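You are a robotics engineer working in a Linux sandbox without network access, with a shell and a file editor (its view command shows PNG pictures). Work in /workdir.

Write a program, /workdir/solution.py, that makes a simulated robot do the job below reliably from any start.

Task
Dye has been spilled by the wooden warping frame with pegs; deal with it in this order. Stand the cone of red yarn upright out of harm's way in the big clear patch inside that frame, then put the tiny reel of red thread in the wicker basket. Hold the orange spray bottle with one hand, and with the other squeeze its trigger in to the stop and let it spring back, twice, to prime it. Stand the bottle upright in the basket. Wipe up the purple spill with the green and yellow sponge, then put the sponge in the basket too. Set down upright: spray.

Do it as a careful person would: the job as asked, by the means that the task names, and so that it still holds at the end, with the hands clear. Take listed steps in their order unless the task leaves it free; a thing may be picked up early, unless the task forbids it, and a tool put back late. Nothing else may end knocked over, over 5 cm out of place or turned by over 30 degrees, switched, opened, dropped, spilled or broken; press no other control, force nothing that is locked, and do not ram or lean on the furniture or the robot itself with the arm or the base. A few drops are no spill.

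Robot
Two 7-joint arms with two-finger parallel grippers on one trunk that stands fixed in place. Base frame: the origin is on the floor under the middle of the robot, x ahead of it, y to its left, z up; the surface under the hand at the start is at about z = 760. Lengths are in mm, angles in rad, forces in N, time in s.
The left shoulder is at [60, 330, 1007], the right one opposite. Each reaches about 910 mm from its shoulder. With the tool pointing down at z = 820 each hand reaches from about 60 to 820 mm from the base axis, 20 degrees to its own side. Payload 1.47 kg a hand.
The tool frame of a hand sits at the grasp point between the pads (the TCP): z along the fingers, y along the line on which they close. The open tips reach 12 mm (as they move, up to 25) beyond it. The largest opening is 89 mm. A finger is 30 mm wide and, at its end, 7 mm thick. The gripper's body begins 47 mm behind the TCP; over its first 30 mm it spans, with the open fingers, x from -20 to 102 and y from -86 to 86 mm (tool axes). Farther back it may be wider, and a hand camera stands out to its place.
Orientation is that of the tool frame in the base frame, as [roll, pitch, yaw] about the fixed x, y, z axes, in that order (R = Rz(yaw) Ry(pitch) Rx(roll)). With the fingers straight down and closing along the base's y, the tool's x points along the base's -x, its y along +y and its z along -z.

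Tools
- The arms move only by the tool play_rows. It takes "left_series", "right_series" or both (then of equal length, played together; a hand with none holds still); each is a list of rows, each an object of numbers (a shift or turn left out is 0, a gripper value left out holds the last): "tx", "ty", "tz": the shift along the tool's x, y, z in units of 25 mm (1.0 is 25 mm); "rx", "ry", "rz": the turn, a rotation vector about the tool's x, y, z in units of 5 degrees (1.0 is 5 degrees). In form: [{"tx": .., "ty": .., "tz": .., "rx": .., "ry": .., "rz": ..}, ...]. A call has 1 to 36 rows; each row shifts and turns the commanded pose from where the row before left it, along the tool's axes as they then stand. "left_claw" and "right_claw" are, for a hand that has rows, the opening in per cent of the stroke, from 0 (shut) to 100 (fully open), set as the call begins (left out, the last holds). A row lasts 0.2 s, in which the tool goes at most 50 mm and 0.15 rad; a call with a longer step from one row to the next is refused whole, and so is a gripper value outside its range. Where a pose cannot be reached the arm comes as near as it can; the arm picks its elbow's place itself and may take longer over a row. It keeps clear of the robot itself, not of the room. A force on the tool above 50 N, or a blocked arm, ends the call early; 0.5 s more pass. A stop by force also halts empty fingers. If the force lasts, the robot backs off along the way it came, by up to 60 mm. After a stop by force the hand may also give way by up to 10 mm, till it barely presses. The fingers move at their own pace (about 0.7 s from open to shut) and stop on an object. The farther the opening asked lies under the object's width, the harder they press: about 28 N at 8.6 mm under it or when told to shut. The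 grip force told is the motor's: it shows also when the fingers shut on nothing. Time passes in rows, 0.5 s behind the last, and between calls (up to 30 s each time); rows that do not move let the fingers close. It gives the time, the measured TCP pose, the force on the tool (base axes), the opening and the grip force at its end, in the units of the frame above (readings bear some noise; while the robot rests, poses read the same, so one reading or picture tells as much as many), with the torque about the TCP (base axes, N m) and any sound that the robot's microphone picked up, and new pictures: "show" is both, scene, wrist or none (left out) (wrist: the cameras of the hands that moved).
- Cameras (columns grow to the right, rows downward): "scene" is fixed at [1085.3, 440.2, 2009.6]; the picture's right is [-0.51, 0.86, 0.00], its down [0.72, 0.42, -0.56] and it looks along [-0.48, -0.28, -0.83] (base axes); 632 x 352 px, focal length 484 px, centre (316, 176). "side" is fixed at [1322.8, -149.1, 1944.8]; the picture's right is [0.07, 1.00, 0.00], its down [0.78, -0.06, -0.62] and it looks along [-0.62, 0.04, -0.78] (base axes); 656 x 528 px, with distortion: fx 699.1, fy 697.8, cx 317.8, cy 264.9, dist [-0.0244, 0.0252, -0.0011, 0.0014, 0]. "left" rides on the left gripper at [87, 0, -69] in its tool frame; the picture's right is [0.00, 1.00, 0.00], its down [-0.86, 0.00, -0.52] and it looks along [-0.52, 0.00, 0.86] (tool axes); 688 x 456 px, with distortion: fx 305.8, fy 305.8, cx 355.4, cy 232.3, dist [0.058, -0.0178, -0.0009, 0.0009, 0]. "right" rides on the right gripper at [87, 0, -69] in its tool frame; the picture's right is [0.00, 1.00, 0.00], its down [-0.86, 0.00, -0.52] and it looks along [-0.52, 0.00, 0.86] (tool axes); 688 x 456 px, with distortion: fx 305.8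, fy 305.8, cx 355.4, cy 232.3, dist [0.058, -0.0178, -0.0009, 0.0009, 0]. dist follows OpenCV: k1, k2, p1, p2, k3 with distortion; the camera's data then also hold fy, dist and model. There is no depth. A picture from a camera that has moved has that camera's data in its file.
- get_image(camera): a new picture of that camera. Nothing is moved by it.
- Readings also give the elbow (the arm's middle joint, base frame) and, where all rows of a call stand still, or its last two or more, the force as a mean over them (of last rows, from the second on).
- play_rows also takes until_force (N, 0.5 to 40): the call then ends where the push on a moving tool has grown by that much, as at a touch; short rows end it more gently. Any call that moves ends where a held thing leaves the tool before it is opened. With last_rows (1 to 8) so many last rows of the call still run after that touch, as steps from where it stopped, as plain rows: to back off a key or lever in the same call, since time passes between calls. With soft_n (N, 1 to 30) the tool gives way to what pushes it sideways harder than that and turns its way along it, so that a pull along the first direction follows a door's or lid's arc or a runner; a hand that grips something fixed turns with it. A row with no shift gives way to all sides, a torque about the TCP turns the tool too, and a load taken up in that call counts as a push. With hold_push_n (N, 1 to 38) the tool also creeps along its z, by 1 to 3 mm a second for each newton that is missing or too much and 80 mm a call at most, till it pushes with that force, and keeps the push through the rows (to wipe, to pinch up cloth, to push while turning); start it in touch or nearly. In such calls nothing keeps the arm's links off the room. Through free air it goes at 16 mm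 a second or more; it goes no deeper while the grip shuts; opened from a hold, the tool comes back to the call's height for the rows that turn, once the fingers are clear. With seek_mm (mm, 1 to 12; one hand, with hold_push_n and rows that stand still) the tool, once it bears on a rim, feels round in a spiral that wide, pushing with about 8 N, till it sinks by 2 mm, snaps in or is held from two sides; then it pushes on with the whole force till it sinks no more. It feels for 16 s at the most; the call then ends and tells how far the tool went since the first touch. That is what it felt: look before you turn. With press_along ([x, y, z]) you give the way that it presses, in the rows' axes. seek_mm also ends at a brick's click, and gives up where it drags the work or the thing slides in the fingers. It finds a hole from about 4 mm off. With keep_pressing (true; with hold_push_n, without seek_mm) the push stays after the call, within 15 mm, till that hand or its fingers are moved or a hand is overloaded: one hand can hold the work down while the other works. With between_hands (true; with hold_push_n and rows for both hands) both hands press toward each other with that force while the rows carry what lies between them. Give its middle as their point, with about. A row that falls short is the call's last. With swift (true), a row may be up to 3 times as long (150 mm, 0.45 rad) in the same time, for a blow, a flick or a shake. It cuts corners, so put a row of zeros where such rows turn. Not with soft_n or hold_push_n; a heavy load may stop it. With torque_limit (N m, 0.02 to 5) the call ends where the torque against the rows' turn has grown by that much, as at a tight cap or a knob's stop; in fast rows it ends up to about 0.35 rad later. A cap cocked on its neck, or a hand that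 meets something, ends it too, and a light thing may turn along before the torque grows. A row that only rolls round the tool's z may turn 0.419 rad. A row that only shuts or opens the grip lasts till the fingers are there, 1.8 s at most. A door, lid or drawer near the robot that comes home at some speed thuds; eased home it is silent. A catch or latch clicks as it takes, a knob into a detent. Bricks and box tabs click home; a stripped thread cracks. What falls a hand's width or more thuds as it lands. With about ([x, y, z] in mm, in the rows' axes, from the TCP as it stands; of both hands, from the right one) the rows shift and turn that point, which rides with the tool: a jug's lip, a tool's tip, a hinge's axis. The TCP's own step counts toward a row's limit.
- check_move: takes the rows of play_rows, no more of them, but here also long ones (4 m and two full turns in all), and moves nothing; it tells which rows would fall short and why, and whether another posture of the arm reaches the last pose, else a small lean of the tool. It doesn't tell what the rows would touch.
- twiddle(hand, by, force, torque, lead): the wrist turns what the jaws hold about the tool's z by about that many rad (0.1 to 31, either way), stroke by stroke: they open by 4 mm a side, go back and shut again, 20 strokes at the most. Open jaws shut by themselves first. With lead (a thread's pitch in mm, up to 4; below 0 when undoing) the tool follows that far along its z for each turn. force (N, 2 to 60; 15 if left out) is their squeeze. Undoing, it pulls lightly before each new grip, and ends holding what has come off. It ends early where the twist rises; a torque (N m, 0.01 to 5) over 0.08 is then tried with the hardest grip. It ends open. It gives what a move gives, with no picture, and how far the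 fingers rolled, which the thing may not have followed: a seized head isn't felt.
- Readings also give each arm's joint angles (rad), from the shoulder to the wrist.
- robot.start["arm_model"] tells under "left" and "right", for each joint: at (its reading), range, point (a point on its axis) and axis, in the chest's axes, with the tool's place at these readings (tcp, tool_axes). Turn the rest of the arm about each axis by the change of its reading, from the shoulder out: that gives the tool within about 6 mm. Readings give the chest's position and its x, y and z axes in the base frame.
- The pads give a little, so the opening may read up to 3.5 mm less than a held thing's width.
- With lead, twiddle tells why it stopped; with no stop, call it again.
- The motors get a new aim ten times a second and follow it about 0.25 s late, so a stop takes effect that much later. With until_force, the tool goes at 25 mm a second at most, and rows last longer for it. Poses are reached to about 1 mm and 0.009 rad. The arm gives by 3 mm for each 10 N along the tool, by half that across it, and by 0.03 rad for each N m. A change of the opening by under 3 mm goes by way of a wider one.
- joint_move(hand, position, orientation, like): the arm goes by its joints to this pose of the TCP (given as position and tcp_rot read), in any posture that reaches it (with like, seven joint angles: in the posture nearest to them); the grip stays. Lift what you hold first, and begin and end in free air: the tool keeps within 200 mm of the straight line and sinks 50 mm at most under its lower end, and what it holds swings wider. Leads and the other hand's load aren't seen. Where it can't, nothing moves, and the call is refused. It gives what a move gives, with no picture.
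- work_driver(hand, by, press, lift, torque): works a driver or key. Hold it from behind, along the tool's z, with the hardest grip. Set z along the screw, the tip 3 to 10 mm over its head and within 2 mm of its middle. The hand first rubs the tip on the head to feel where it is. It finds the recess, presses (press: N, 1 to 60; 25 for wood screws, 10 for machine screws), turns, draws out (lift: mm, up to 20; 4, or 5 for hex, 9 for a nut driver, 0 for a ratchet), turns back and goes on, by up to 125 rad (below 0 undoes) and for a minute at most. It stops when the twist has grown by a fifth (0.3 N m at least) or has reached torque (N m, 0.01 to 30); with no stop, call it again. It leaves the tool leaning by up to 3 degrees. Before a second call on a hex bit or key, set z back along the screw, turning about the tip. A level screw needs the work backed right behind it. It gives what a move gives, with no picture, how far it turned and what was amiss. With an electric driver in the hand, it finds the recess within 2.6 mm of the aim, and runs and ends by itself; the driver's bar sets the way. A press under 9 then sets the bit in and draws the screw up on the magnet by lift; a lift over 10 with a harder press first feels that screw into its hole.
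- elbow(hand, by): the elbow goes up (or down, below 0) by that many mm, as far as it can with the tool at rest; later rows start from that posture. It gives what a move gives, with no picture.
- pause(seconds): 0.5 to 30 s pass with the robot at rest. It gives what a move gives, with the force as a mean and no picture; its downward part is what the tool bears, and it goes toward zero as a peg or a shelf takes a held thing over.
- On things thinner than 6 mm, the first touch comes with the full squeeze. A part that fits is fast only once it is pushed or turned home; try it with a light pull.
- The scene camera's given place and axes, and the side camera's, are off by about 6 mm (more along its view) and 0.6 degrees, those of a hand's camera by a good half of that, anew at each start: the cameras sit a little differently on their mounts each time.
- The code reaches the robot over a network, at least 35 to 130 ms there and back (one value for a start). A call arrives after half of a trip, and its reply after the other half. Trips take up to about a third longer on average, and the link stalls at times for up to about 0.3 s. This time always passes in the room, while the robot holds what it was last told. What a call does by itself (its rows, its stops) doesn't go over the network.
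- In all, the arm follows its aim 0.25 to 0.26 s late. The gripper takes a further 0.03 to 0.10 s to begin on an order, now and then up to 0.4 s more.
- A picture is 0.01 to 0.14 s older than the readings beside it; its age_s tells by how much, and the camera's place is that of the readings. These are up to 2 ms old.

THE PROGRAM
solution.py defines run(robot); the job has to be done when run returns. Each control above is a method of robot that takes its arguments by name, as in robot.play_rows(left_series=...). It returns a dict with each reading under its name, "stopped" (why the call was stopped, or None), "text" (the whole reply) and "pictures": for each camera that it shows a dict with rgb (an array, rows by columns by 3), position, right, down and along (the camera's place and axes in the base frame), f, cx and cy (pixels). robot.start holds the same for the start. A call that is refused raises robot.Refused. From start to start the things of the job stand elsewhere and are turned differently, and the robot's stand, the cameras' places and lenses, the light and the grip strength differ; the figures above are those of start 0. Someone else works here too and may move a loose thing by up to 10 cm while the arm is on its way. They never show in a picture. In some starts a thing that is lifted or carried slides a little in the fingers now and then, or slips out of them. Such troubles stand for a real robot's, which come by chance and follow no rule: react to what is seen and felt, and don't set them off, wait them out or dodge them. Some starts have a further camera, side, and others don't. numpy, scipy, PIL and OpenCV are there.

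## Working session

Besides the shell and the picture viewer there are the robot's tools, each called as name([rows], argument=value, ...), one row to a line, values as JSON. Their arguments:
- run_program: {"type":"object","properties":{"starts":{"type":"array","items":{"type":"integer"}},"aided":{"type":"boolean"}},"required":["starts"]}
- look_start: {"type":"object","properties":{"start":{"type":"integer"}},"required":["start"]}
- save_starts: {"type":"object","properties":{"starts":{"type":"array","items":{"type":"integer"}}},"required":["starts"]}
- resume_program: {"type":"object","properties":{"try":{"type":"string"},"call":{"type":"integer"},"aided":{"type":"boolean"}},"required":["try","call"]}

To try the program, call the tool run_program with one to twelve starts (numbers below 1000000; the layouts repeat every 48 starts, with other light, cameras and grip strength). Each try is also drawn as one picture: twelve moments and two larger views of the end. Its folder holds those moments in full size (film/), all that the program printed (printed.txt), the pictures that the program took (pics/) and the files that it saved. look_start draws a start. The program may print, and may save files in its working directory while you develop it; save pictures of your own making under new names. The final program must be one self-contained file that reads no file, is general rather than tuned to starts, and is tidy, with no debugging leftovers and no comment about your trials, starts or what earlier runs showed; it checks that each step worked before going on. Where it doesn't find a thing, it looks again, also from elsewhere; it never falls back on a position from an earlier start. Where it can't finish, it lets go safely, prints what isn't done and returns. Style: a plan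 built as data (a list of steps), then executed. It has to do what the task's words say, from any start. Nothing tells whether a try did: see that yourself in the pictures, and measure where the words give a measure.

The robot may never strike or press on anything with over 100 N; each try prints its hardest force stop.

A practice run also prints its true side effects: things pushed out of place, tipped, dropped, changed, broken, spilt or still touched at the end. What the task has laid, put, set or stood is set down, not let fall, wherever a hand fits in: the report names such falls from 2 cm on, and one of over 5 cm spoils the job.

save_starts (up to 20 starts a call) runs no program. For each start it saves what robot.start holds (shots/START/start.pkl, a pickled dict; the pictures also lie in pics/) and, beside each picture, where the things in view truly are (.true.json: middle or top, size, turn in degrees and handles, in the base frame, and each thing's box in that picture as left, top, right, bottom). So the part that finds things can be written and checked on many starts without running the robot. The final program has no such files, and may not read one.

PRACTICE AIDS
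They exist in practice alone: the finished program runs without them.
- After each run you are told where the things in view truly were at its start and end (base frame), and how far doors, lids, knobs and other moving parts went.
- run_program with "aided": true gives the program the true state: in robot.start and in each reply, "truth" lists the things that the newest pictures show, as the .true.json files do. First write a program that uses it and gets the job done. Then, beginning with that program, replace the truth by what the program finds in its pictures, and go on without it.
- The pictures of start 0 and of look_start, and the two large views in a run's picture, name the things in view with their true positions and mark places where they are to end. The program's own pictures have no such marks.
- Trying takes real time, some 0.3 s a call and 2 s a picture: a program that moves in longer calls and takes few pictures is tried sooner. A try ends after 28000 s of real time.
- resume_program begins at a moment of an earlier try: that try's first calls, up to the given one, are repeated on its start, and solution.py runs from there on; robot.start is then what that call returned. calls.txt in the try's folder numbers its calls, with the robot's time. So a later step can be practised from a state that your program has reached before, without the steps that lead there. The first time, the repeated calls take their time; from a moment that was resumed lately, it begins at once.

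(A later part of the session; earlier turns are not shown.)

```bash
cd /workdir; cat src/i_steps* src/j_plan*; cat src/d_body*
```

```text
# ------------------------------------------------------------------------------------- the places

# The basket just takes all three things. Along the diagonal from the bottle's corner:
BOTTLE_OUT, SPONGE_OUT, REEL_ASIDE = 51.0, -23.0, 56.0
# The sponge may come to lie on the basket's sloping walls, at these heights and tilts:
SPONGE_SEATS = ((7, 0), (14, 0), (25, 0), (40, 0), (7, 8), (7, -8), (14, 8), (14, -8), (14, 20), (14, -20))


def in_patch(room, shape):
    """Goals in the clear patch of the frame."""
    return goals_for(room, shape, [(shifted(pose(room.patch), -X * nearer), nearer * 2) for nearer in (0, 10, 20)])


def diagonals(room):
    """Frames on the basket's floor with x toward each corner, and what the sponge would cost with the bottle there."""
    arm = room.nearest(room.at[BASKET][:3, 3])
    reel = [(REEL.obstacles, room.at[REEL])] if REEL in room.at and not room.holder(REEL) else []
    for corner in range(45, 360, 90):
        frame = room.at[BASKET] @ pose(BASKET_FLOOR * Z, turn(Z, corner))
        tool = frame @ tool_pose((SPONGE_OUT - 7, 0, 50), 180, 0)
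        cost = 2 * arm.strain(tool) + crowding(arm.points(tool, 74), [(FRAME.obstacles, room.at[FRAME])])
        sponge = placed(frame @ pose((SPONGE_OUT, 0, 12)), thing_points(SPONGE))
        yield frame, min(cost, 300.0) + 200 * (clearance(np.vstack([arm.points(tool, 74), sponge]), reel) < 0)


def in_basket(room, shape):
    """Goals in the basket that leave room for what is still to come."""
    entries = []
    for frame, later in diagonals(room):
        if shape is REEL:
            entries += [(frame @ REEL.resting(np.array([along, side * (REEL_ASIDE - short)]), heading, rest, 0),
                         later + 3 * short + along / 2 + 30 * (rest is not REEL.rests[0]))
                        for side, short, along, rest in product((1, -1), (0, 6, 12, 24), (0, 10), REEL.rests)
                        for heading in ([0] if REEL.spins(rest) else (0, 45, 90, 135))]
        elif shape is BOTTLE:
            entries += [(frame @ pose((BOTTLE_OUT - short, aside, 0), turn(Z, heading)), later + 6 * short)
                        for short, aside, heading in product((0, 3, 8, 16), (0, -5, 5), (90, -90))]
        else:
            spots = np.array(list(product((0, -3, 3, -7, 7), (0, -5, 5)))) + (SPONGE_OUT, 0)
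            entries += [(frame @ SPONGE.resting(spot, heading, turn(Y, tilt) @ rest, lift),
                         (lift - 7) * (1 if lift < 20 else 4) + abs(tilt) * 1.5 + 2.5 * (spot[0] - spots[:, 0].min()))
                        for spot, heading, (lift, tilt), rest
                        in product(spots, (0, -12, 12), SPONGE_SEATS, SPONGE.rests[:2])]
    return goals_for(room, shape, entries)


def stands_in_patch(room, shape):
    return upright(room, shape) and np.linalg.norm((room.at[shape][:3, 3] - room.patch)[:2]) < 45


def lies_in_basket(room, shape):
    return room.in_basket(shape.centre(room.at[shape]), margin=8)


def stands_in_basket(room, shape):
    return upright(room, shape) and lies_in_basket(room, shape)


# -------------------------------------------------------------------------------------- the steps

STROKES = 2
TRIGGER_FREE = 78.0  # an opening that lets the trigger all the way out
WIPE_PUSH = 6.0


def get_bearings(room):
    """Find the things, the frame with its clear patch, and the spill."""
    views = room.look("scene", *SIDES, pictures=room.robot.start["pictures"]) + room.survey()
    room.at[FRAME] = search_frame(views)
    for lookout in ((120, 60, 0), (120, -100, 0), (220, 0, 0)):
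        views += room.look_at(placed(room.at[FRAME], np.array(lookout)))
        room.at[FRAME] = search_frame(views)
        room.patch, free = clear_patch(room.at[FRAME], views)
        room.dye = spill_in(room, [view for view in views if view.near])
        if quality(FRAME, room.at[FRAME], views) > 0.35 and free > 60:
            room.align_scene()
            return
    raise Trouble("the frame and its clear patch are not to be seen")


def spill_in(room, views):
    x, y = room.at[FRAME][:2, 3]
    return dye_in(views, (x - 330, x - 30), (y - 330, y + 330))


def put(room, shape, goals, is_there):
    room.find(BASKET)
    if not room.holder(shape):
        room.find(shape)
    if room.holder(shape) or not is_there(room, shape):
        set_down(room, fetch(room, shape, partial(placing, goals)), goals)
        room.find(shape)
        if not is_there(room, shape):
            raise Trouble(f"the {shape.name} is not where it was put")


def confirm(room, *placings):
    """Look everything over, and put back what is out of place. The reel may lie hidden in the basket."""
    room.survey()
    seen = room.seen
    room.find(BASKET)
    room.look_at(room.at[BASKET][:3, 3], height=350)
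    seen = seen | room.seen
    for shape, goals, is_there in placings:
        if not (is_there(room, shape) if shape in seen else shape is REEL and not room.holder(REEL)):
            put(room, shape, goals, is_there)


def at_trigger(at, arm, ahead=10.5):
    """The level pose, camera beneath, in which an arm's fingers lie round the bottle's neck and trigger."""
    side = np.sign(at[:3, 1] @ (arm.shoulder - at[:3, 3]))
    return at @ tool_pose((ahead, 0, 157), 90 * side, -90)


def priming_places(room, arm, hold):
    """Poses just over the table in which one arm holds the bottle for the other, as (cost, pose)."""
    other, bodies = room.other(arm), room.bodies(but=BOTTLE)
    places = []
    for x, y, lift, heading in product((360, 400, 440), (0, 50, 100), (LIFT, 60), (0, 180)):
        at = pose((x, other.sign * y, TABLE + lift), turn(Z, heading))
        tool = at_trigger(at, other)
        gap = min(clearance(other.points(tool @ pose(-back * Z), 89), bodies) for back in (0, 90, 170))
        cost = (arm.strain(at @ hold.tool) + other.effort(tool) + crowding(placed(at, thing_points(BOTTLE)), bodies)
                + 5 * (30 - gap) + np.hypot(x - 400, y - 80) / 10 + lift / 3)
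        if gap > 12 and cost < np.inf:
            places.append((cost, at))
    return cheapest(places)


def priming(room, shape):
    """The need to hold the bottle for the other hand, and to stand it in the basket afterwards."""
    into_basket = placing(in_basket, room, shape)

    def cost(arm, hold, bound=np.inf):
        if slant(-hold.tool[:3, 2]) > 35 or arm is not room.nearest(room.at[BASKET][:3, 3]):
            return np.inf
        return next((cost + into_basket(arm, hold, bound) for cost, _ in priming_places(room, arm, hold)), np.inf)
    return cost


def prime(room, shape):
    if room.strokes == STROKES:
        return
    room.find(BASKET)
    holder = fetch(room, shape, priming)
    arm = room.other(holder)
    room.park(arm)
    room.travel(holder, priming_places(room, holder, holder.hold)[0][1] @ holder.hold.tool)
    arm.fingers(89)
    ready = at_trigger(holder.load_at(), arm, 14) @ pose(-90 * Z)
    aside = ready @ pose(-80 * Z)
    arm.move(shifted(aside, Z * (arm.aim[2, 3] - aside[2, 3])), aside, ready)
    seen = sight(room, holder, arm)
    slide = placed(seen, holder.hold.tool[:3, 3]) - holder.at[:3, 3]
    camera_error = slide - np.clip(slide, -4, 4)  # a longer slide would have been felt
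    holder.note_load(at := shifted(seen, -camera_error))
    try:
        arm.move(at_trigger(at, arm, 14) @ pose(-60 * Z), stride=15)
        arm.feel(at_trigger(at, arm, 14))
        arm.move(at_trigger(at, arm), stride=3)
        while room.strokes < STROKES:
            stroke(room, holder, arm)
    except Trouble:
        holder.snags = 2
        raise
    finally:
        arm.fingers(89)
        arm.move(ready, stride=12)
        if holder.hold:
            holder.note_load(shifted(sight(room, holder, arm), -camera_error))
        arm.move(aside, shifted(aside, 170 * Z))
        room.park(arm)


def sight(room, holder, arm):
    """Where the bottle seems to sit in the holder's fingers, seen from the side."""
    views = [room.view(arm.side)]
    at = holder.load_fits(views)[-1][0]
    return at if quality(BOTTLE, at, views) > 0.3 else holder.load_at()


def stroke(room, holder, arm):
    """Squeeze the trigger till it clicks at its stop, and let it spring back."""
    holder.check_grip()
    arm.fingers(0)
    clicked = arm.clicked
    room.strokes += clicked
    holder.check_grip()
    arm.fingers(TRIGGER_FREE)
    room.robot.pause(seconds=1.0)
    if not clicked:
        raise Trouble("the trigger did not go to its stop")


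def lanes(dye, heading, rest):
    """The sponge's poses at the ends of overlapping lanes that run across its length over the dye."""
    axes = turn(Z, heading)
    low, high = (dye @ axes).min(0), (dye @ axes).max(0)
    spread = max(high[0] - low[0] - 45, 10)
    middles = (low[0] + high[0]) / 2 + np.linspace(-spread, spread, int(spread / 32) + 2) / 2
    return np.array([SPONGE.resting(axes @ (x, y, 0), heading, rest) for index, x in enumerate(middles)
                     for y in (low[1] - 18, high[1] + 18)[::(-1) ** index]])


def best_lanes(room, arm, hold):
    """The cheapest lanes over the dye for a hold, as (cost, the tool's poses)."""
    rest, bodies = SPONGE.rests[int(hold.tool[2, 2] > 0)], room.bodies(but=SPONGE)
    options = []
    for heading in range(0, 360, 30):
        ends = lanes(room.dye, heading, rest)
        cost = arm.strain(ends @ hold.tool).max() + len(ends)
        if cost < np.inf:
            cost += crowding(np.vstack([np.vstack([arm.points(at @ hold.tool, 41), placed(at, SPONGE.corners)])
                                        for at in ends[[0, 1, -2, -1]]]), bodies)
        options.append((cost, ends @ hold.tool))
    return min(options, key=lambda option: option[0])


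def wiping(room, shape):
    """The need to wipe with the sponge, and if it can be to put it in the basket with the same hold."""
    into_basket = placing(in_basket, room, shape)

    def cost(arm, hold, bound=np.inf):
        first = best_lanes(room, arm, hold)[0]
        return first + min(into_basket(arm, hold, RELAY_COST), RELAY_COST) if first < bound else np.inf
    return cost


def look_for_dye(room, middle, arm=None):
    views = room.look_at(middle, arm, height=290 if arm else 400)
    room.dye = spill_in(room, views + room.look(room.other(arm or room.nearest(middle)).side))


def wipe(room, shape):
    if not room.wipes and not room.holder(shape):
        look_for_dye(room, room.dye.mean(0) if len(room.dye) else placed(room.at[FRAME], -170 * X))
    if not len(room.dye):
        raise Trouble("the spill is not to be seen")
    room.find(BASKET)
    middle = room.dye.mean(0)
    for _ in range(4):
        arm = fetch(room, shape, wiping)
        room.park(room.other(arm))
        first, *ends = best_lanes(room, arm, arm.hold)[1]
        room.travel(arm, shifted(first, 30 * Z))
        room.wipes += 1
        if not arm.move(shifted(first, -20 * Z), stride=3, until_force=3.0):
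            raise Trouble("the sponge did not touch the table")
        ends = [shifted(end, Z * (arm.aim[2, 3] - end[2, 3])) for end in [*ends, *ends[-2::-1], first]]
        for end in ends:
            arm.move(shifted(end, Z * (arm.aim[2, 3] - end[2, 3])), stride=10, hold_push_n=WIPE_PUSH,
                     press_along=[float(value) for value in -arm.aim[2, :3]])
        arm.move(shifted(arm.aim, 40 * Z), stride=10)
        look_for_dye(room, middle, arm)
        if len(room.dye) * CELL ** 2 < 20:
            return
    raise Trouble("dye is left on the table")


# --------------------------------------------------------------------------------------- the plan

ATTEMPTS = 12

CONE_IN_PATCH = (CONE, in_patch, stands_in_patch)
REEL_IN_BASKET = (REEL, in_basket, lies_in_basket)
BOTTLE_IN_BASKET = (BOTTLE, in_basket, stands_in_basket)
SPONGE_IN_BASKET = (SPONGE, in_basket, lies_in_basket)

PLAN = [
    ("find the things, the frame and the spill", get_bearings),
    ("stand the cone of red yarn in the frame's clear patch", put, *CONE_IN_PATCH),
    ("put the reel of red thread in the basket", put, *REEL_IN_BASKET),
    ("prime the spray bottle", prime, BOTTLE),
    ("stand the spray bottle in the basket", put, *BOTTLE_IN_BASKET),
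    ("wipe up the spill", wipe, SPONGE),
    ("put the sponge in the basket", put, *SPONGE_IN_BASKET),
    ("see that all is still in place", confirm, CONE_IN_PATCH, REEL_IN_BASKET, BOTTLE_IN_BASKET, SPONGE_IN_BASKET),
]


def steady(room, arm):
    """Set a shaken load down, to grip it anew, if it is upright and just over the table; else lift it clear."""
    at, arm.shaken = arm.load_at(), False
    if arm.hold.shape.heights(at).min() < TABLE + 30 and slant(at[:3, 2]) < 8:
        let_down(room, arm)
    else:
        arm.move(shifted(arm.aim, LIFT * Z), stride=5)


def recover(room):
    """Free the hands and look at everything anew."""
    for arm in sorted(room.arms, key=lambda arm: bool(arm.hold)):
        with suppress(Trouble):
            if arm.hold and arm.shaken:
                steady(room, arm)
            elif not arm.hold and arm.at[2, 3] < HIGH:
                arm.fingers(max(arm.width, 55))
                back_off(arm, Z)
    if BASKET in room.at and not any(arm.hold for arm in room.arms):
        room.look_at(room.at[BASKET][:3, 3], height=350)
    room.survey()


def carry_out(room, text, action, *details):
    """Do a step, starting over from a fresh look whatever goes wrong; tell whether it worked."""
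    for attempt in range(ATTEMPTS):
        try:
            if attempt:
                recover(room)
            action(room, *details)
            return True
        except Exception as trouble:
            print(f"{text}: {trouble}")
    return False


def withdraw(room):
    """Set down whatever is still held, on free table or else right where it is, and take the hands away."""
    for arm in room.arms:
        with suppress(Trouble, room.robot.Refused):
            if arm.hold:
                set_down(room, arm, on_table)
        with suppress(Trouble, room.robot.Refused):
            if arm.hold:
                let_down(room, arm)
            room.park(arm)


def run(robot):
    room = Room(robot)
    done = len(list(takewhile(lambda step: carry_out(room, *step), PLAN)))
    withdraw(room)
    print("Not done: " + "; ".join(text for text, *_ in PLAN[done:]) if PLAN[done:] else "The job is done.")
# --------------------------------------------------------------------------------- the robot's body

WRIST_BEHIND, WRIST_ASIDE, ARM_LENGTH = 247.0, 76.0, 649.0
CAMERA = np.array([87.0, 0.0, -69.0])
FAR = 30.0  # a gap that is wide enough for anything


def finger_reach(opening):
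    """How far the fingertips stand out beyond the TCP."""
    return float(np.interp(opening, (24, 55, 89), (24.5, 21, 12)))


@lru_cache
def hand_parts(opening):
    """The gripper and its camera, in the tool frame."""
    pad, tip = opening / 2, finger_reach(opening)
    knuckle = (np.interp(opening, (24, 55, 89), (62, 74, 87)), -np.interp(opening, (24, 55, 89), (43, 53, 68)))
    finger = [(pad, tip), (pad + 7, tip), (pad + 11, tip - 30), (pad + 12, tip - 40), (pad, tip - 40)]
    link = [(pad, tip - 40), (pad + 14, tip - 39), (pad + 33, tip - 56), knuckle, (50, -95), (15, -75)]
    parts = [Part("hand", [(x, side * y, z) for x in (-15, 15) for y, z in outline])
             for side in (1, -1) for outline in (finger, link)]
    return (
        *parts,
        Part("hand", box((-25, 25), (-30, 30), (-47,)), box((-37, 37), (-52, 52), (-85, -155))),
        Part("hand", box((-60, -30), (-20, 20), (-84, -121))),
        Part("hand", slab([(97, -67), (110, -87), (85, -103), (36, -128), (36, -112), (72, -79)], 16)),
        Part("hand", ring(-155, 50, count=8), ring(-190, 50, count=8)))


@lru_cache
def hand_points(opening):
    return np.vstack([part.surface(7 if index < 4 else 11) for index, part in enumerate(hand_parts(opening))])


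@lru_cache
def thing_points(shape):
    return np.vstack([part.surface(8) for part in shape.parts])


FOREARM = Part("arm", box((-45, 220), (-65, 65), (-187, -230)))
FOREARM_POINTS = FOREARM.surface(20)


@lru_cache(maxsize=16)
def distances(parts):
    """How far the cells of a grid lie from some parts, up to FAR; and where the grid begins."""
    corners = np.vstack([part.corners for part in parts])
    first = corners.min(0) - FAR - 2 * CELL
    field = np.full(((corners.max(0) + FAR - first) / CELL).astype(int) + 3, FAR, np.float32)
    for part in parts:
        low, high = (((part.middle + side * (part.half + FAR) - first) / CELL).astype(int) for side in (-1, 1))
        x, y, z = np.ix_(*[np.float32(start + CELL * np.arange(a, b)) for start, a, b in zip(first, low, high)])
        outside = reduce(np.maximum, (a * x + b * y + d + c * z for a, b, c, d in np.float32(part.planes)))
        window = tuple(map(slice, low, high))
        field[window] = np.minimum(field[window], outside)
    return field, first


def clearance(points, bodies):
    """The least distance, up to FAR, from points to (parts, pose) pairs; negative inside them."""
    least = FAR
    for parts, at in bodies:
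        field, first = distances(parts)
        cells = at[:3, :3].T @ points.T - (at[:3, 3] @ at[:3, :3] + first - CELL / 2)[:, None]
        cells = np.ravel_multi_index((cells / CELL).astype(int), field.shape, mode="clip")
        least = min(least, float(field.take(cells).min()))
    return least
```

```bash
cd /workdir; cat dev/ed.py dev/build.sh dev/lg.sh dev/t9.py; cat dev/debug.py; grep -B3 -A3 "no way" dev/fz/f2.txt | cut -c1-250; grep -c OK dev/fz/f2.txt; ls runs | tail -30; ps aux | grep -c fuzz
```

```text
def sub(f,a,b,c=1):
    f='/workdir/src/'+f+('' if f.endswith('.py') else '.py'); s=open(f).read(); assert s.count(a)>=1,(f,a); open(f,'w').write(s.replace(a,b) if c==0 else s.replace(a,b,c))
def between(f,a,b,new):
    f='/workdir/src/'+f+('' if f.endswith('.py') else '.py'); s=open(f).read(); i=s.index(a); j=s.index(b,i+1) if b else len(s); open(f,'w').write(s[:i]+new+s[j:])
#!/bin/bash
cd /workdir/src; cat [a-y]_*.py > /workdir/dev/sol.py
if [ "$1" = debug ]; then cat /workdir/dev/sol.py /workdir/dev/debug.py > /workdir/solution.py; fi
if [ "$1" = final ]; then cp /workdir/dev/sol.py /workdir/solution.py; fi
if [ "$1" = drops ]; then cat /workdir/dev/sol.py /workdir/dev/debug.py /workdir/dev/drops.py > /workdir/solution.py; fi
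#!/bin/bash
# lg.sh run from to width
grep -v " image " /workdir/runs/$1/printed.txt | grep -v "^-----" | sed -e 's/ el \[[^]]*\]//' -e "s/'until_force'/uf/" -e "s/'left_claw'\|'right_claw'/claw/" | awk -v a=${2:-0} -v b=${3:-9999} '{ if (match($0,/^  #[0-9]+/)) n=substr($0,4,RLENGTH-3)+0; if (n>=a && n<=b) print }' | sed -E "s, <[a-z_]+\],],; s,STOP stopped in row ([0-9]+) .[a-z]+ hand.: the force on the tool ch.*,TOUCH\1,; s/, /,/g; s/ +/ /g" | cut -c1-${4:-220}
import pickle,sys,warnings; warnings.simplefilter('ignore')
sys.argv=sys.argv[:1]
from mock import *
for run in ('028_start149','024_start53'):
    L=pickle.load(open(f'/workdir/runs/{run}/looks.pkl','rb'))
    rec=[l for l in L if l['n']>=63][0]
    m=Mock(5); room=Room(m); m.room=room
    for sh in (*LOOSE,FRAME): room.at[sh]=rec['before'][sh.name]
    ways=[(cost+later,arm,hold,at,poses) for cost,arm,hold,at in picks(room,BOTTLE)[:20] for later,poses in islice(raisings(room,arm,hold,at),3)]
    for c,arm,hold,at,poses in cheapest(ways)[:16]:
        t=poses[-1]@hold.tool
        print(run[-4:],round(c),arm.side,'tilt %.0f'%slant(-(at@hold.tool)[:3,2]),'grip',BOTTLE.grips.index(hold.grip),'end',t[:3,3].round(),t[:3,2].round(1),'stretch0 %.0f tw %.0f'%(arm.stretch(at@hold.tool),arm.twist(at@hold.tool)))


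# ======================================================================== DEV ONLY
import time as _time, traceback as _tb, sys as _sys
_plain_run = run
_MAX = 520
import builtins as _b
_notes=[]
def print(*a,**k):
    t=' '.join(map(str,a))
    if not t.startswith((' ','==','-')): _notes.append(f"#{_S['n']} {t.split(': ',1)[-1][:110]}")
    elif 'check_move' in t[:22]: _notes.append(f"#{_S['n']} cm")
    _b.print(*a,**k)
_S = {"truth": {}, "n": 0, "clock": 0, "pics": 0, "looks": []}
def _true_poses(tr):
    out={}
    def c(n): return np.array(tr[n]['centre'],float)
    def up(shape,n,add=0):
        if n in tr and tr[n].get('tilt',0)<3:
            ax=turn(Z,tr[n]['yaw']+add); out[shape]=pose(c(n)-ax@shape.middle,ax)
    up(CONE,'small yarn cone'); up(REEL,'thread spool'); up(BASKET,'wicker basket'); up(BOTTLE,'stain remover spray',180)
    if 'sponge' in tr and 'corners' in tr['sponge']:
        k=np.array(tr['sponge']['corners'])[:,:2]; e=[k[1]-k[0],k[2]-k[1]]; e=max(e,key=np.linalg.norm)
        ax=turn(Z,np.degrees(np.arctan2(e[1],e[0]))); out[SPONGE]=pose(c('sponge')-ax@SPONGE.middle,ax)
    return out
_NAMES={CONE:'small yarn cone',REEL:'thread spool',BASKET:'wicker basket',BOTTLE:'stain remover spray',SPONGE:'sponge'}
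def _r(v,n=0): return np.round(np.asarray(v,float),n).tolist() if n else np.round(np.asarray(v,float)).astype(int).tolist()
class _Cap(BaseException): pass
class _Log:
    def __init__(s, robot):
        s._r=robot; s.start=robot.start; s.Refused=robot.Refused
        _S['truth']={t['name']:t for t in robot.start.get('truth') or []}
    def __getattr__(s, name):
        f=getattr(s._r,name)
        def call(**k):
            who=' <'.join(fr.name for fr in _tb.extract_stack()[-2:-6:-1] if fr.name not in ('play','<genexpr>','<listcomp>','w'))
            try: r=f(**k)
            except s.Refused as e:
                print('   REFUSED',name,e); raise
            _S['n']+=1
            if _S['n']>_MAX: raise _Cap('too many calls')
            if r.get('truth'): _S['truth'].update({t['name']:t for t in r['truth']}); _S['fresh']=list(_S.get('fresh',[]))+[t['name'] for t in r['truth']]
            _S['pics']+=name=='get_image'
            if name=='play_rows':
                for h in SIDES:
                    if h+'_series' in k:
                        ax=Rotation.from_euler('xyz',r[h+'_tcp_rot']).as_matrix()
                        o={a:(b if not isinstance(b,float) else round(b,1)) for a,b in k.items() if 'series' not in a and a!='press_along'}
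                        print(f"  #{_S['n']} t={r.get('clock',0):.0f} {h[0]} {len(k[h+'_series'])}r {o or ''} at {_r(r[h+'_position'])} tilt {slant(-ax[:,2]):.0f} w {r[h+'_gripper_width']:.1f} g {r[h+'_grasp_force']:.0f} F {_r(r[h+'_contact_force'],1)} el {_r(r[h+'_elbow'])} [{who}]", ('STOP '+str(r['stopped'])[:110].replace('the force on the tool changed by as much as was asked; the commanded pose now lies on the row','touch')) if r['stopped'] else '', ' '.join(l for l in r['text'].split('\n') if 'sound' in l or 'heard' in l or 'microph' in l))
            elif name=='check_move':
                if 'every row is in reach' not in r['text']: print(f"  #{_S['n']} check_move",r['text'][:400])
            elif name=='elbow': print(f"  #{_S['n']} elbow {k} -> {_r(r[k['hand']+'_elbow'])}",r['stopped'] or '')
            elif name=='get_image': print(f"  #{_S['n']} image {k['camera']} [{who}]")
            return r
        return call
_look=Room.look
def _dlook(room,*cams,**k):
    before={s:a for s,a in room.at.items()}; holds=[a.hold for a in room.arms]
    rec=dict(range={s.name:a for s,a in room.range.items()},cams=cams,start=bool(k),first=_S['pics'],before={s.name:a for s,a in before.items()},arms=[(a.at,a.width,a.elbow,a.hold and (a.hold.shape.name,a.hold.shape.grips.index(a.hold.grip),a.hold.tool)) for a in room.arms])
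    t=_time.process_time(); v=_look(room,*cams,**k)
    rec['truth']=dict(_S['truth']); rec['fresh']=set(_S.pop('fresh',())); rec['n']=_S['n']; _S['looks'].append(rec)
    T=_true_poses(_S['truth']); out=[]
    for s in LOOSE:
        arm=room.holder(s)
        if arm or s in room.seen:
            at=arm.load_at() if arm else room.at[s]; c=s.centre(at)
            txt=f"{s.name.split()[0 if s is not BOTTLE and s is not BASKET else 1]}{'*' if arm else ''}{_r(c)}"
            if slant(at[:3,2])>3: txt+=f" sl{slant(at[:3,2]):.0f}"
            tt=_S['truth'].get(_NAMES[s])
            if tt and 'centre' in tt:
                txt+=f" e{_r(c-np.array(tt['centre']))}"
                if tt.get('tilt',0)>2: txt+=f" Tsl{tt['tilt']:.0f}"
            if s in T and len(s.alike)<5 and slant(at[:3,2])<3:
                d=np.degrees(np.arctan2(at[1,0],at[0,0])-np.arctan2(T[s][1,0],T[s][0,0])); txt+=f" a{(d+s.period/2)%s.period-s.period/2:.0f}"
            out.append(txt)
    print(f"     look {cams} {_time.process_time()-t:.1f}s:", '; '.join(out), 'HOLD CHANGED' if holds!=[a.hold for a in room.arms] else '', _S.pop('gain',''))
    return v
Room.look=_dlook
_nl=Arm.note_load
def _dnl(arm,now):
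    at=arm.load_at(); sh=arm.hold.shape
    print(f"     refit d{_r(sh.centre(now)-sh.centre(at))} a{angle(now,at):.0f}")
    _nl(arm,now)
Arm.note_load=_dnl
_carry=carry_out
def _loud(f):
    def w(room,*a):
        try: return f(room,*a)
        except (Trouble,room.robot.Refused): raise
        except Exception as e: print('BUG',repr(e),' <'.join(f'{fr.name}:{fr.lineno}' for fr in _tb.extract_tb(e.__traceback__)[::-1])); raise
    return w
recover=_loud(recover)
def carry_out(room,text,action,*a):
    print('==',text); t=_time.process_time(); r=_carry(room,text,_loud(action),*a)
    print('   done' if r else '   FAILED', f'cpu {_time.process_time()-t:.0f}s', 'dye',len(room.dye)*4, 'patch',room.patch is not None and _r(room.patch))
    return r
def run(robot):
    try: _plain_run(_Log(robot))
    except (Exception,_Cap) as e: print('CRASH',repr(e),' <'.join(f'{fr.name}:{fr.lineno}' for fr in _tb.extract_tb(e.__traceback__)[::-1]))
    import pickle; pickle.dump(_S['looks'],open('looks.pkl','wb'))
    _b.print('-'*2560); _b.print(' | '.join(_notes)[:900])
2111 15s calls 121 rows 1027 pics 40 cone[510, 55] spra[447, -379] spon[365, -32] reel[250, -99] wick[392, 232] F[626.0, -50.0], l takes cone(40,0,5), l takes reel(20,0,15), r takes spra(10,0,7), l takes spra(20,0,7), l takes spon(10,15,25) [[-40.0, 
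The job is done.
2112 16s calls 122 rows 999 pics 40 cone[500, 49] spra[324, -441] spon[333, 14] reel[461, -264] wick[350, 246] F[626.0, -50.0], l takes cone(40,0,5), l takes reel(30,0,15), r takes spra(10,0,7), l takes spra(10,0,7), l takes spon(10,15,25) [[-35.0, -
wipe up the spill: there is no way to take the sponge
wipe up the spill: there is no way to take the sponge
Not done: wipe up the spill; put the sponge in the basket; see that all is still in place
2113 8s calls 94 rows 751 pics 35 cone[422, -54] spra[402, -437] spon[414, 151] reel[511, -142] wick[418, 304] F[676.0, 0.0], l takes cone(40,0,5), l takes reel(20,0,15), r takes spra(0,0,7), l takes spra(10,0,7) [[40.0, 40.0, 8.0], [36.0, -36.0, 8.0
The job is done.
0
027_start137
027_start138
027_start139
027_start140
027_start141
027_start142
028_start143
028_start144
028_start145
028_start146
028_start147
028_start148
028_start149
028_start150
028_start151
028_start152
028_start153
028_start154
029_start155
029_start156
029_start157
029_start158
029_start159
029_start160
029_start161
029_start162
029_start163
029_start197
029_start245
029_start293
2
```

```bash
cd /workdir/dev; grep -c "job is done" fz/f2.txt; grep -v "^[0-9]* [0-9]*s calls\|job is done" fz/f2.txt | cut -c1-150 | uniq -c; cat fuzz.py; cat mock.py
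```

```text
128
      2 wipe up the spill: there is no way to take the sponge
      1 Not done: wipe up the spill; put the sponge in the basket; see that all is still in place
import sys
a,b=int(sys.argv[1]),int(sys.argv[2]); sys.argv=sys.argv[:1]
import mock
from mock import *
_init=Mock.__init__
def init(s,seed):
    rng=np.random.default_rng(seed); _init(s,seed%48)
    F=s.T[FRAME]; things=[CONE,BOTTLE,SPONGE,REEL,BASKET]; T0=dict(s.T)
    for _ in range(2000):
        T=dict(T0); big=things[rng.integers(5)]
        for sh in things:
            if sh is BOTTLE and slant(T[sh][:3,2])>5: continue
            r=(100 if sh is big else 30)*np.sqrt(rng.random()); h=rng.random()*360
            T[sh]=sh.resting(sh.centre(T[sh])+r*turn(Z,h)@X,rng.random()*360)
        ok=all(clearance(placed(T[sh],thing_points(sh)),[(o.parts if 0 else tuple(o.parts),T[o]) for o in things+[FRAME] if o is not sh])>14 for sh in things)
        ok&=all(placed(T[sh],sh.corners)[:,0].min()>F[0,3]-400 for sh in things)
        ok&=all(np.linalg.norm(s.dye[:,:2]-sh.centre(T[sh])[:2],axis=1).min()>(30 if sh is not BASKET else 130) for sh in things)
        if ok: break
    s.T=T if ok else T0
    s.log.append(' '.join(f"{sh.name[:4]}{np.round(sh.centre(s.T[sh])[:2]).astype(int).tolist()}" for sh in things)+f' F{F[:2,3].round().tolist()}')
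Mock.__init__=init
if __name__=='__main__':
    for n in range(a,b): go(n)
import sol, sys, time, warnings; warnings.simplefilter("ignore")
from sol import *
from ov import true_poses
from common import load
class Mock:
    class Refused(Exception): pass
    def __init__(s,n):
        st,tr=load(n); s.start=st; s.T=true_poses(tr); s.log=[]
        if BOTTLE not in s.T: s.T[BOTTLE]=BOTTLE.resting(np.array([259.,-203]),float(sys.argv[3]) if len(sys.argv)>3 else -50,BOTTLE.rests[1])
        if BOTTLE.leans(s.T[BOTTLE]):
            b=s.T[BOTTLE]; s.T[BOTTLE]=min((BOTTLE.resting(BOTTLE.centre(b),h,r) for h in range(360) for r in BOTTLE.rests),key=lambda a:angle(a,b))
        s.at={h:pose(st[h+'_position'],Rotation.from_euler('xyz',st[h+'_tcp_rot']).as_matrix()) for h in SIDES}
        s.w={h:89. for h in SIDES}; s.held={h:None for h in SIDES}; s.calls=0; s.rowsn=0; s.pics=0; s.mingap=99
        F=s.T[FRAME]; g=level_grid((-185,-115),(-110,-10),0).reshape(-1,3); s.dye=placed(F,g)
    def reply(s,stopped=None):
        r={'stopped':stopped,'text':'click'}
        for h in SIDES:
            r[h+'_position']=s.at[h][:3,3]; r[h+'_tcp_rot']=Rotation.from_matrix(s.at[h][:3,:3]).as_euler('xyz'); r[h+'_gripper_width']=s.w[h]
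            r[h+'_grasp_force']=20 if s.held[h] else 0; r[h+'_elbow']=[100,SIDES[h]*330,1300]; r[h+'_contact_force']=[0,0,0]; r[h+'_mean force']=[0,0,0]
        return r
    def check_move(s,**k): s.calls+=1; return {'text':'every row is in reach'}
    def pause(s,**k): return s.reply()
    def play_rows(s,until_force=None,hold_push_n=None,**k):
        s.calls+=1
        h='left' if 'left_series' in k else 'right'
        assert len(k[h+'_series'])<=36
        if h+'_claw' in k:
            w=k[h+'_claw']*.89
            if s.held[h] and w>s.w[h]+3: s.log.append(f'{h[0]} puts {s.held[h][0].name[:4]}'); s.held[h]=None
            if not s.held[h]:
                s.w[h]=w
                o='left' if h=='right' else 'right'
                if w<39:
                    if s.held[o]: s.w[h]=52
                    else:
                        for shape in (CONE,REEL,BOTTLE,SPONGE):
                            for hold in holds_of(shape):
                                for a in s.T[shape]@shape.alike@hold.tool:
                                    if distance(a,s.at[h])<2 and angle(a,s.at[h])<2 and not s.held[h]:
                                        s.held[h]=(shape,inverse(s.at[h])@s.T[shape]); s.w[h]=hold.grip.width
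                                        s.log.append(f'{h[0]} takes {shape.name[:4]}({slant(-s.at[h][:3,2]):.0f},{hold.grip.point[0]},{hold.grip.back})')
        for r in k[h+'_series']:
            s.rowsn+=1
            t=np.array([r.get(a,0) for a in('tx','ty','tz')])*25; rv=np.radians([r.get(a,0)*5 for a in('rx','ry','rz')])
            assert np.linalg.norm(t)<=50 and np.linalg.norm(rv)<=.15,(t,rv)
            s.at[h]=s.at[h]@pose(t,Rotation.from_rotvec(rv).as_matrix())
            arm=s.room.arms[h=='right']; tw=arm.twist(s.at[h]); 
            if not -12<tw<315 or arm.stretch(s.at[h])>645: s.log.append(f'!!{h} twist {tw:.0f} stretch {arm.stretch(s.at[h]):.0f} at {s.at[h][:3,3].round()}')
            if s.held[h]:
                shape,rel=s.held[h]; s.T[shape]=s.at[h]@rel
                under=s.room.floor_at(shape.centre(s.T[shape]))-shape.heights(s.T[shape]).min()
                if until_force and under>0:
                    s.at[h]=shifted(s.at[h],under*Z); s.T[shape]=s.at[h]@rel
                    return s.reply('stopped: as was asked')
                if hold_push_n: s.dye=s.dye[:0]
        return s.reply()
def look(room,*cams,pictures=None):
    m=room.robot; m.room=room; m.pics+=len(cams); room.seen=set()
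    for shape in LOOSE:
        if not room.holder(shape): room.at[shape]=m.T[shape]; room.range[shape]=300; room.seen.add(shape)
    return [type("V",(),{"near":True})()]
Room.look=look; Room.align_scene=lambda *a:None; Room.view=lambda *a:None; Room.unhidden=lambda *a:[]
def go(n):
    m=Mock(n)
    sol.search_frame=lambda v:m.T[FRAME]; sol.settle=lambda sh,at,*a,**k:(at,1); sol.fit=sol.settle; sol.quality=lambda *a:1
    sol.clear_patch=lambda f,v:(placed(f,np.array([124,92,0.])),100); sol.spill_in=lambda r,v:m.dye
    sol.ATTEMPTS=2; t=time.time(); run(m)
    B=inverse(m.T[BASKET])
    print(n,f'{time.time()-t:.0f}s calls',m.calls,'rows',m.rowsn,'pics',m.pics,', '.join(x for x in m.log[:40] if 'puts' not in x),[(B@m.T[x])[:3,3].round().tolist() for x in (REEL,BOTTLE,SPONGE)],'gap',round(clearance(placed(m.T[SPONGE],thing_points(SPONGE)),[(BOTTLE.obstacles,m.T[BOTTLE])])),round(clearance(placed(m.T[SPONGE],thing_points(SPONGE)),[(BASKET.obstacles,m.T[BASKET])])),flush=True)
if __name__=='__main__':
    for n in range(int(sys.argv[1]),int(sys.argv[2])): go(n)
```

```bash
cd /workdir/dev; grep -v " image " ../runs/029_start245/printed.txt | awk '{ if (match($0,/^  #[0-9]+/)) n=substr($0,4,RLENGTH-3)+0; if (n>=60 && n<=100) print }' | cut -c1-230; cat ../src/b_shapes.py | sed -n 60,171p
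```

```text
  #60 t=137 l 15r  at [375, 264, 1029] tilt 20 w 40.0 g 0 F [-1.1, -0.9, -0.7] el [-78, 225, 1250] [move <back_off <leave]  
     look ('left',) 0.1s: basket[348, 306, 804] e[-2, -2, 0] a1; sponge[289, 61, 776] e[1, 3, 0] a0; reel[375, 259, 790] e[-1, -3, 0]  
   done cpu 3s dye 5412 patch [686, 93, 760]
== prime the spray bottle
  #62 t=143 l 22r  at [350, 510, 1098] tilt 0 w 40.0 g 0 F [0.1, -0.7, 0.7] el [102, 174, 1256] [move <travel <park]  
  #63 elbow {'hand': 'left', 'by': 36.09999999999991} -> [21, 244, 1287] 
     look ('scene', 'left', 'right') 0.3s: cone[692, 86, 847] e[1, -3, 0]; bottle[262, -207, 782] sl95 e[3, -4, 0] Tsl95; basket[348, 306, 804] e[-2, -2, 0] a1; sponge[289, 61, 776] e[1, 3, 0] a0; reel[375, 259, 790] e[-1, -3, 0] 
  #68 t=150 l 2r {'left_claw': 50.6} at [350, 510, 1098] tilt 0 w 45.2 g 0 F [0.2, 0.1, 0.7] el [23, 243, 1286] [fingers <take <stand_up]  
  #69 t=157 l 31r  at [232, -262, 1032] tilt 15 w 45.2 g 0 F [-1.0, -0.4, -0.2] el [142, 87, 1156] [move <travel <come_to]  
     look ('left',) 0.1s: bottle[262, -207, 782] sl95 e[3, -4, 0] Tsl95; basket[348, 306, 804] e[-2, -2, 0] a1; sponge[289, 61, 776] e[1, 3, 0] a0  
  #71 t=159 l 1r  at [232, -262, 1032] tilt 15 w 45.2 g 0 F [0.0, 0.2, 0.5] el [142, 87, 1156] [move <come_to <take]  
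  #72 t=167 l 36r {'until_force': 6.0} at [239, -252, 856] tilt 15 w 45.2 g 0 F [0.6, 0.4, 1.3] el [212, 119, 1149] [move <feel <come_to]  
  #73 t=168 l 3r {'until_force': 6.0} at [240, -252, 841] tilt 15 w 45.2 g 0 F [-0.2, 0.4, -1.0] el [219, 118, 1142] [move <feel <come_to]  
     look ('left',) 0.7s: bottle[258, -200, 782] sl95 e[-1, 3, 0] Tsl95  
  #75 t=173 l 10r {'until_force': 6.0} at [242, -240, 796] tilt 15 w 45.2 g 0 F [0.6, 0.6, 0.0] el [225, 121, 1132] [move <feel <come_to]  
     look ('left',) 0.7s: bottle[261, -200, 782] sl95 e[2, 3, 0] Tsl95  
  #77 t=176 l 1r {'until_force': 6.0} at [245, -239, 796] tilt 15 w 45.2 g 0 F [-0.4, 0.7, 0.0] el [231, 121, 1135] [move <feel <come_to]  
  #78 t=178 l 2r {'left_claw': 0.0} at [244, -239, 796] tilt 15 w 34.2 g 25 F [0.5, 1.1, 0.7] el [231, 121, 1135] [fingers <take <stand_up]  
  #80 t=185 l 32r  at [331, -112, 922] tilt 71 w 34.2 g 25 F [0.5, 0.5, -5.4] el [319, 468, 972] [move <tip_up <stand_up] STOP stopped in row 31 (left hand): the arm was blocked; the commanded pose is now the measured one 
  #81 t=192 l 29r  at [243, -240, 798] tilt 14 w 33.7 g 25 F [1.3, 0.1, -4.3] el [227, 124, 1136] [move <tip_up <stand_up]  
  #82 t=194 l 12r {'until_force': 3.0} at [243, -240, 797] tilt 15 w 33.7 g 25 F [-1.1, 0.4, -3.6] el [227, 120, 1138] [move <lower <tip_up] STOP stopped in row 3 (left hand): the force on the tool changed by as much as was asked;
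  #83 t=195 l 2r {'left_claw': 50.6} at [244, -240, 797] tilt 15 w 45.4 g 0 F [0.1, -0.2, 0.7] el [227, 120, 1138] [fingers <let_go <leave]  
  #84 t=199 l 16r  at [233, -257, 1029] tilt 15 w 45.4 g 0 F [1.1, 0.2, -0.1] el [144, 90, 1160] [move <back_off <leave]  
     look ('left',) 0.1s: bottle[260, -199, 782] sl95 e[3, 6, 0] Tsl95; basket[348, 306, 804] e[3, 10, 0] a3; sponge[289, 61, 776] e[1, 3, 0] a0  
  #87 t=202 l 2r {'left_claw': 50.6} at [233, -257, 1029] tilt 15 w 45.4 g 0 F [-0.2, -0.4, -0.4] el [144, 90, 1160] [fingers <take <stand_up]  
  #88 t=204 l 6r  at [238, -251, 1029] tilt 5 w 45.4 g 0 F [0.9, -0.3, -0.6] el [221, 186, 1215] [move <travel <come_to]  
     look ('left',) 0.1s: bottle[260, -199, 782] sl95 e[3, 6, 0] Tsl95  
  #90 t=206 l 1r  at [237, -252, 1028] tilt 5 w 45.4 g 0 F [-0.7, -0.1, 0.2] el [221, 186, 1215] [move <come_to <take]  
  #91 t=214 l 36r {'until_force': 6.0} at [246, -236, 850] tilt 5 w 45.4 g 0 F [0.1, 0.3, 0.4] el [259, 195, 1183] [move <feel <come_to]  
  #92 t=215 l 2r {'until_force': 6.0} at [248, -235, 840] tilt 5 w 45.4 g 0 F [-0.3, -0.7, 0.0] el [263, 197, 1179] [move <feel <come_to]  
     look ('left',) 0.1s: bottle[256, -203, 782] sl95 e[-1, 2, 0] Tsl95  
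  #94 t=218 l 9r {'until_force': 6.0} at [244, -238, 796] tilt 5 w 45.4 g 0 F [0.7, 1.1, 0.5] el [268, 184, 1162] [move <feel <come_to]  
     look ('left',) 1.1s: bottle[255, -203, 782] sl95 e[-2, 2, 0] Tsl95  
  #96 t=223 l 2r {'left_claw': 0.0} at [244, -238, 797] tilt 5 w 32.9 g 25 F [0.2, -0.4, 0.2] el [268, 184, 1162] [fingers <take <stand_up]  
  #98 t=229 l 27r  at [302, -155, 915] tilt 74 w 32.9 g 25 F [0.8, 0.3, -0.1] el [339, 435, 993] [move <tip_up <stand_up] STOP stopped in row 20 (left hand): the arm was blocked (forearm on something outside); the commanded pose i
  #99 t=234 l 19r  at [245, -240, 800] tilt 5 w 32.9 g 25 F [-1.5, -1.2, 1.0] el [253, 178, 1175] [move <tip_up <stand_up]  
  #100 t=236 l 12r {'until_force': 3.0} at [246, -239, 797] tilt 5 w 32.9 g 24 F [-1.0, -0.5, 0.8] el [252, 177, 1178] [move <lower <tip_up] STOP stopped in row 3 (left hand): the force on the tool changed by as much as was asked;
    width: float            # the opening that is read while the thing is held
    opening: float          # the opening to come with
    loose: float            # the opening to go with
    squeeze: float = 0.0    # the opening to ask for
    sideways: bool = False  # the fingers must come and go square to the thing's axis
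    along: tuple = (0, 0, -1)         # where the fingers point, before they lean about the closing line
    leans: tuple = range(0, 360, 10)
    cost: float = 0.0


class Shape:
    """A kind of thing. Its frame has its origin under its middle, with z up when it stands."""

    def __init__(self, name, parts, key, rests=(np.eye(3),), alike=(0,), period=360, grips=(), halo=()):
        self.name, self.parts, self.grips = name, parts, grips
        self.halo = halo      # where it should have a darker surround
        self.key = key        # the colour to search for
        self.rests = rests    # the ways in which it can lie on a floor
        self.period = period  # the turn on the floor after which it looks the same
        self.alike = np.array([pose(axes=turn(Z, degrees)) for degrees in alike])  # the same, about its axis
        self.obstacles = tuple(part for part in parts if part.corners[:, 2].max() > BASKET_FLOOR)
        self.corners = np.vstack([part.corners for part in parts])
        self.middle = (self.corners.min(0) + self.corners.max(0)) / 2
        self.radius = np.linalg.norm(self.corners - self.middle, axis=1).max()

    def resting(self, xy, heading, rest=np.eye(3), floor=TABLE):
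        """Its pose when it rests on a floor with its middle over `xy`."""
        axes = turn(Z, heading) @ rest
        return pose([*(xy[:2] - (axes @ self.middle)[:2]), floor - (self.corners @ axes[2]).min()], axes)

    def spins(self, axes):
        """Whether it is round and stands on its end."""
        return len(self.alike) == len(ROUND) and abs(axes[2, 2]) > 0.99

    def leans(self, at):
        """Whether it lies in none of the ways in which it can on a floor."""
        if len(self.alike) == len(ROUND):
            return min(abs(slant(at[:3, 2]) - slant(rest[:, 2])) for rest in self.rests) > 1
        return max(at[2, :3] @ rest[2] for rest in self.rests) < np.cos(np.radians(1))

    def centre(self, at):
        return placed(at, self.middle)

    def heights(self, at):
        return placed(at, self.corners)[:, 2]


def basket_parts():
    rings = [rounded(0, 77, 77, 20), rounded(8, 72, 72, 15), rounded(89, 80, 80, 17), rounded(85, 93, 93, 28)]
    spans = [(3 * corner + a, 3 * corner + b) for corner in range(4) for a, b in ((0, 2), (2, 3))]
    walls = [Part("wicker", *[r[np.arange(a, b + 1) % 12] for r in rings]) for a, b in spans]
    return walls + [Part("wicker", rings[0], rounded(BASKET_FLOOR, 77, 77, 20))]


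def frame_parts():
    """Seen from the middle of the rail that bears the hank, with x into the frame."""
    parts = [Part("wood", box((x - 20, x + 20), (-295, 295), (0, 26))) for x in (0, FRAME_DEPTH)]
    parts.append(Part("hank", box((-23, 23), (-270, 270), (30, 76))))
    pegs = [(0, y, 76, 143) for y in (-122, 0, 122)]
    for y in (-248, 248):
        parts.append(Part("wood", box((-45, FRAME_DEPTH + 40), (y - 20, y + 20), (26, 50))))
        pegs += [(0, y, 76, 162)] + [(x, y, 50, 162) for x in (83, 170, 257, 344)]
    return parts + [Part("wood", ring(low, 8, at=(x, y), count=6), ring(high, 8, at=(x, y), count=6))
                    for x, y, low, high in pegs]


ROUND = range(0, 360, 15)
BASKET_FLOOR = 8.0
FRAME_DEPTH = 450.0
FRAME_INSIDE = ((23, FRAME_DEPTH - 20), (-228, 228))

CONE = Shape("cone of red yarn",
             [Part("red", ring(0, 41), ring(169, 29.5)), Part("core", ring(169, 16), ring(174, 16))],
             key="red", rests=(np.eye(3), turn(Y, 93.9)), alike=ROUND,
             grips=[Grip((0, 0, 145), (0, 1, 0), 5, 65, 89, 89)])
REEL_GRIPS = [
    Grip((0, 0, 32), (0, 1, 0), 15, 26, 60, 40, leans=range(-40, 41, 10)),
    *[Grip((0, 0, 21.5), (0, 1, 0), 16.5 + abs(lean - 90) / 5, 26, opening, 40, leans=(lean, -lean), cost=cost)
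      for lean in range(50, 131, 10) for opening, cost in ((60, 5), (42, 40))],
    *[Grip((0, aside, 21.5), (0, 0, end), back, 42, 68, 56, along=(1, 0, 0), leans=(0,), cost=25 + abs(aside))
      for aside in (0, -7, 7) for end in (1, -1) for back in (15, 22)]]
REEL = Shape("reel of red thread",
             [Part("flange", ring(0, 14), ring(4, 14)), Part("crimson", ring(4, 12.5), ring(39, 12.5)),
              Part("flange", ring(39, 14), ring(43, 14))],
             halo=[Part("halo", ring(z - 6, 19), ring(z + 6, 19)) for z in (2, 41)],
             key="crimson", rests=(np.eye(3), turn(Y, 90)), alike=ROUND, period=180, grips=REEL_GRIPS)
BOTTLE = Shape("spray bottle",
               [Part("label", ring(0, 38, 23), ring(8, 40, 25), ring(66, 40, 26)),
                Part("orange", ring(66, 40, 26), ring(84, 39, 25), ring(105, 29.5, 20.5), ring(136, 13.5)),
                Part("orange", ring(136, 13.5), ring(161, 13.3)),
                Part("amber", ring(161, 16), ring(181, 16)),
                Part("amber", ring(181, 10), ring(194, 10)),
                Part("white", slab([(-34, 200), (-30, 218), (-22, 222), (45, 225), (45, 202), (10, 194),
                                    (-18, 193)], 12)),
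                Part("white", slab([(-40, 184), (-34, 200), (-18, 193), (-34, 181)], 11)),
                Part("amber", box((45, 59), (-8, 8), (206, 222))),
                Part("amber", slab([(33, 200), (42, 200), (47, 174), (39, 174)], 7)),
                Part("amber", slab([(39, 174), (47, 174), (44, 155), (39, 155)], 7))],
               key="orange", rests=(np.eye(3), turn(X, 95), turn(X, -95)),
               grips=[Grip((0, 0, 208), (0, side, 0), 7, 24, 70, 55) for side in (1, -1)]
               + [Grip((0, 0, 150), (side, 0, 0), 17, 31, 45, 45, sideways=True, cost=30) for side in (1, -1)])
SPONGE = Shape("sponge",
               [Part("yellow", rounded(0, 45, 30, 6), rounded(22, 45, 30, 6)),
                Part("green", rounded(22, 45, 30, 6), rounded(32, 45, 30, 6))],
               key="green", rests=(np.eye(3), turn(X, 180), turn(X, 90), turn(X, -90)), alike=(0, 180),
               period=180,
               grips=[Grip((x, 0, 16), (0, 1, 0), back, 39, 84, 74, squeeze=36, cost=abs(x) / 5 + back / 3 - 5)
                      for x in (-15, 0, 15) for back in (16, 25)])
BASKET = Shape("wicker basket", basket_parts(), key="wicker", period=90)
FRAME = Shape("warping frame", frame_parts(), key="wood")
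```

```bash
cd /workdir/dev; for r in 028_start149 026_start125 024_start53; do echo "#### $r"; grep -v " image " ../runs/$r/printed.txt | grep -B3 -A9 "tip_up <stand_up" | grep -v "look (" | cut -c1-260 | sed -e "s/'until_force'/uf/" | head -32; done; ls ../runs | grep -E "start(5|53|101|125|149|197|245)$"
```

```text
#### 028_start149
  #82 t=156 r 9r {uf: 6.0} at [243, -240, 795] tilt 5 w 44.4 g 0 F [0.0, 0.6, -0.8] el [4, -610, 1090] [move <feel <come_to]  
  #84 t=157 r 2r {'right_claw': 0.0} at [243, -240, 795] tilt 5 w 33.0 g 25 F [1.0, -1.4, 0.4] el [4, -610, 1090] [fingers <take <stand_up]  
  #86 t=164 r 28r  at [345, -107, 912] tilt 90 w 33.0 g 25 F [-0.5, -1.2, -5.7] el [183, -69, 1086] [move <tip_up <stand_up]  
  #87 t=166 r 12r {uf: 3.0} at [345, -106, 911] tilt 90 w 33.0 g 24 F [-1.2, -0.3, -3.4] el [182, -69, 1082] [move <lower <tip_up] STOP stopped in row 3 (right hand): the force on the tool changed by as much as was asked; the commanded pose now l 
  #88 t=167 r 2r {'right_claw': 50.6} at [345, -106, 910] tilt 90 w 45.1 g 0 F [-0.3, 0.3, 1.1] el [184, -72, 1080] [fingers <let_go <leave]  
  #89 t=168 r 5r  at [374, -69, 912] tilt 89 w 45.1 g 0 F [-0.3, 0.0, -0.4] el [244, -92, 1009] [move <back_off <leave] STOP stopped in row 5 (right hand): the arm was blocked (upper arm on something outside); the commanded pose is now 
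prime the spray bottle: the right arm stopped in row 5 (right hand): the arm was blocked (upper arm on something outside); the commanded pose is now the measured one
  #90 t=170 r 2r {'right_claw': 61.8} at [374, -69, 912] tilt 89 w 55.1 g 0 F [-0.2, 0.6, -0.2] el [241, -91, 1014] [fingers <recover]  
  #91 t=172 r 8r  at [375, -70, 1030] tilt 89 w 55.1 g 0 F [-0.3, -0.4, -1.2] el [237, -96, 1049] [move <back_off <recover]  
  #92 t=177 r 25r  at [350, -509, 1101] tilt 0 w 55.1 g 0 F [0.0, -0.3, -0.1] el [194, -149, 1198] [move <travel <park]  
  #93 elbow {'hand': 'right', 'by': 93.79999999999995} -> [19, -242, 1291] 
  #95 t=183 l 15r  at [391, 304, 1040] tilt 0 w 40.3 g 0 F [1.0, -0.3, -0.3] el [-27, 225, 1271] [move <travel <look_at]  
#### 026_start125
#### 024_start53
  #86 t=155 r 2r {'right_claw': 0.0} at [237, -239, 795] tilt 5 w 32.6 g 27 F [0.3, 0.5, 0.2] el [-17, -596, 1115] [fingers <take <stand_up]  
  #87 check_move right hand would fall short: row 11, 12 (row 11: joint 1 at its end (1 is at the shoulder); short by 11.0 mm and 0.07 rad; another posture of the arm reaches the last pose)
  #88 check_move right hand would fall short: row 12 (row 12: joint 1 at its end (1 is at the shoulder); short by 16.0 mm and 0.14 rad; another posture of the arm reaches the last pose)
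  #90 t=163 r 36r  at [324, -111, 916] tilt 79 w 32.6 g 28 F [-0.4, -0.5, -5.4] el [174, -565, 1146] [move <tip_up <stand_up]  
  #91 t=164 r 4r  at [337, -136, 913] tilt 90 w 32.6 g 28 F [0.8, 1.0, -1.2] el [136, -599, 1116] [move <tip_up <stand_up]  
  #92 t=165 r 12r {uf: 3.0} at [337, -135, 913] tilt 90 w 32.6 g 28 F [0.1, 0.2, -4.3] el [135, -599, 1114] [move <lower <tip_up] STOP stopped in row 2 (right hand): the force on the tool changed by as much as was asked; the commanded pose now l 
  #93 t=166 r 2r {'right_claw': 50.6} at [337, -135, 913] tilt 90 w 44.9 g 0 F [0.2, 1.0, 0.7] el [135, -599, 1114] [fingers <let_go <leave]  
  #94 t=168 r 4r  at [357, -192, 913] tilt 90 w 44.9 g 0 F [-0.4, 0.1, 0.0] el [118, -600, 1122] [move <back_off <leave]  
  #96 t=172 r 17r  at [349, -512, 1100] tilt 0 w 44.9 g 0 F [0.6, -0.7, 0.5] el [-60, -451, 1251] [move <travel <park]  
  #97 elbow {'hand': 'right', 'by': 41.299999999999955} -> [-38, -349, 1286] 
  #102 t=175 l 2r {'left_claw': 78.7} at [349, 511, 1100] tilt 0 w 70.2 g 0 F [-1.0, -0.2, 0.2] el [33, 225, 1285] [fingers <take <take_for]  
  #103 t=180 l 19r  at [327, -121, 1043] tilt 0 w 70.2 g 0 F [-0.5, 0.6, 0.7] el [-3, 139, 1226] [move <travel <come_to]  
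008_start5
013_start5
019_start5
024_start53
026_start125
028_start149
029_start197
029_start245
```

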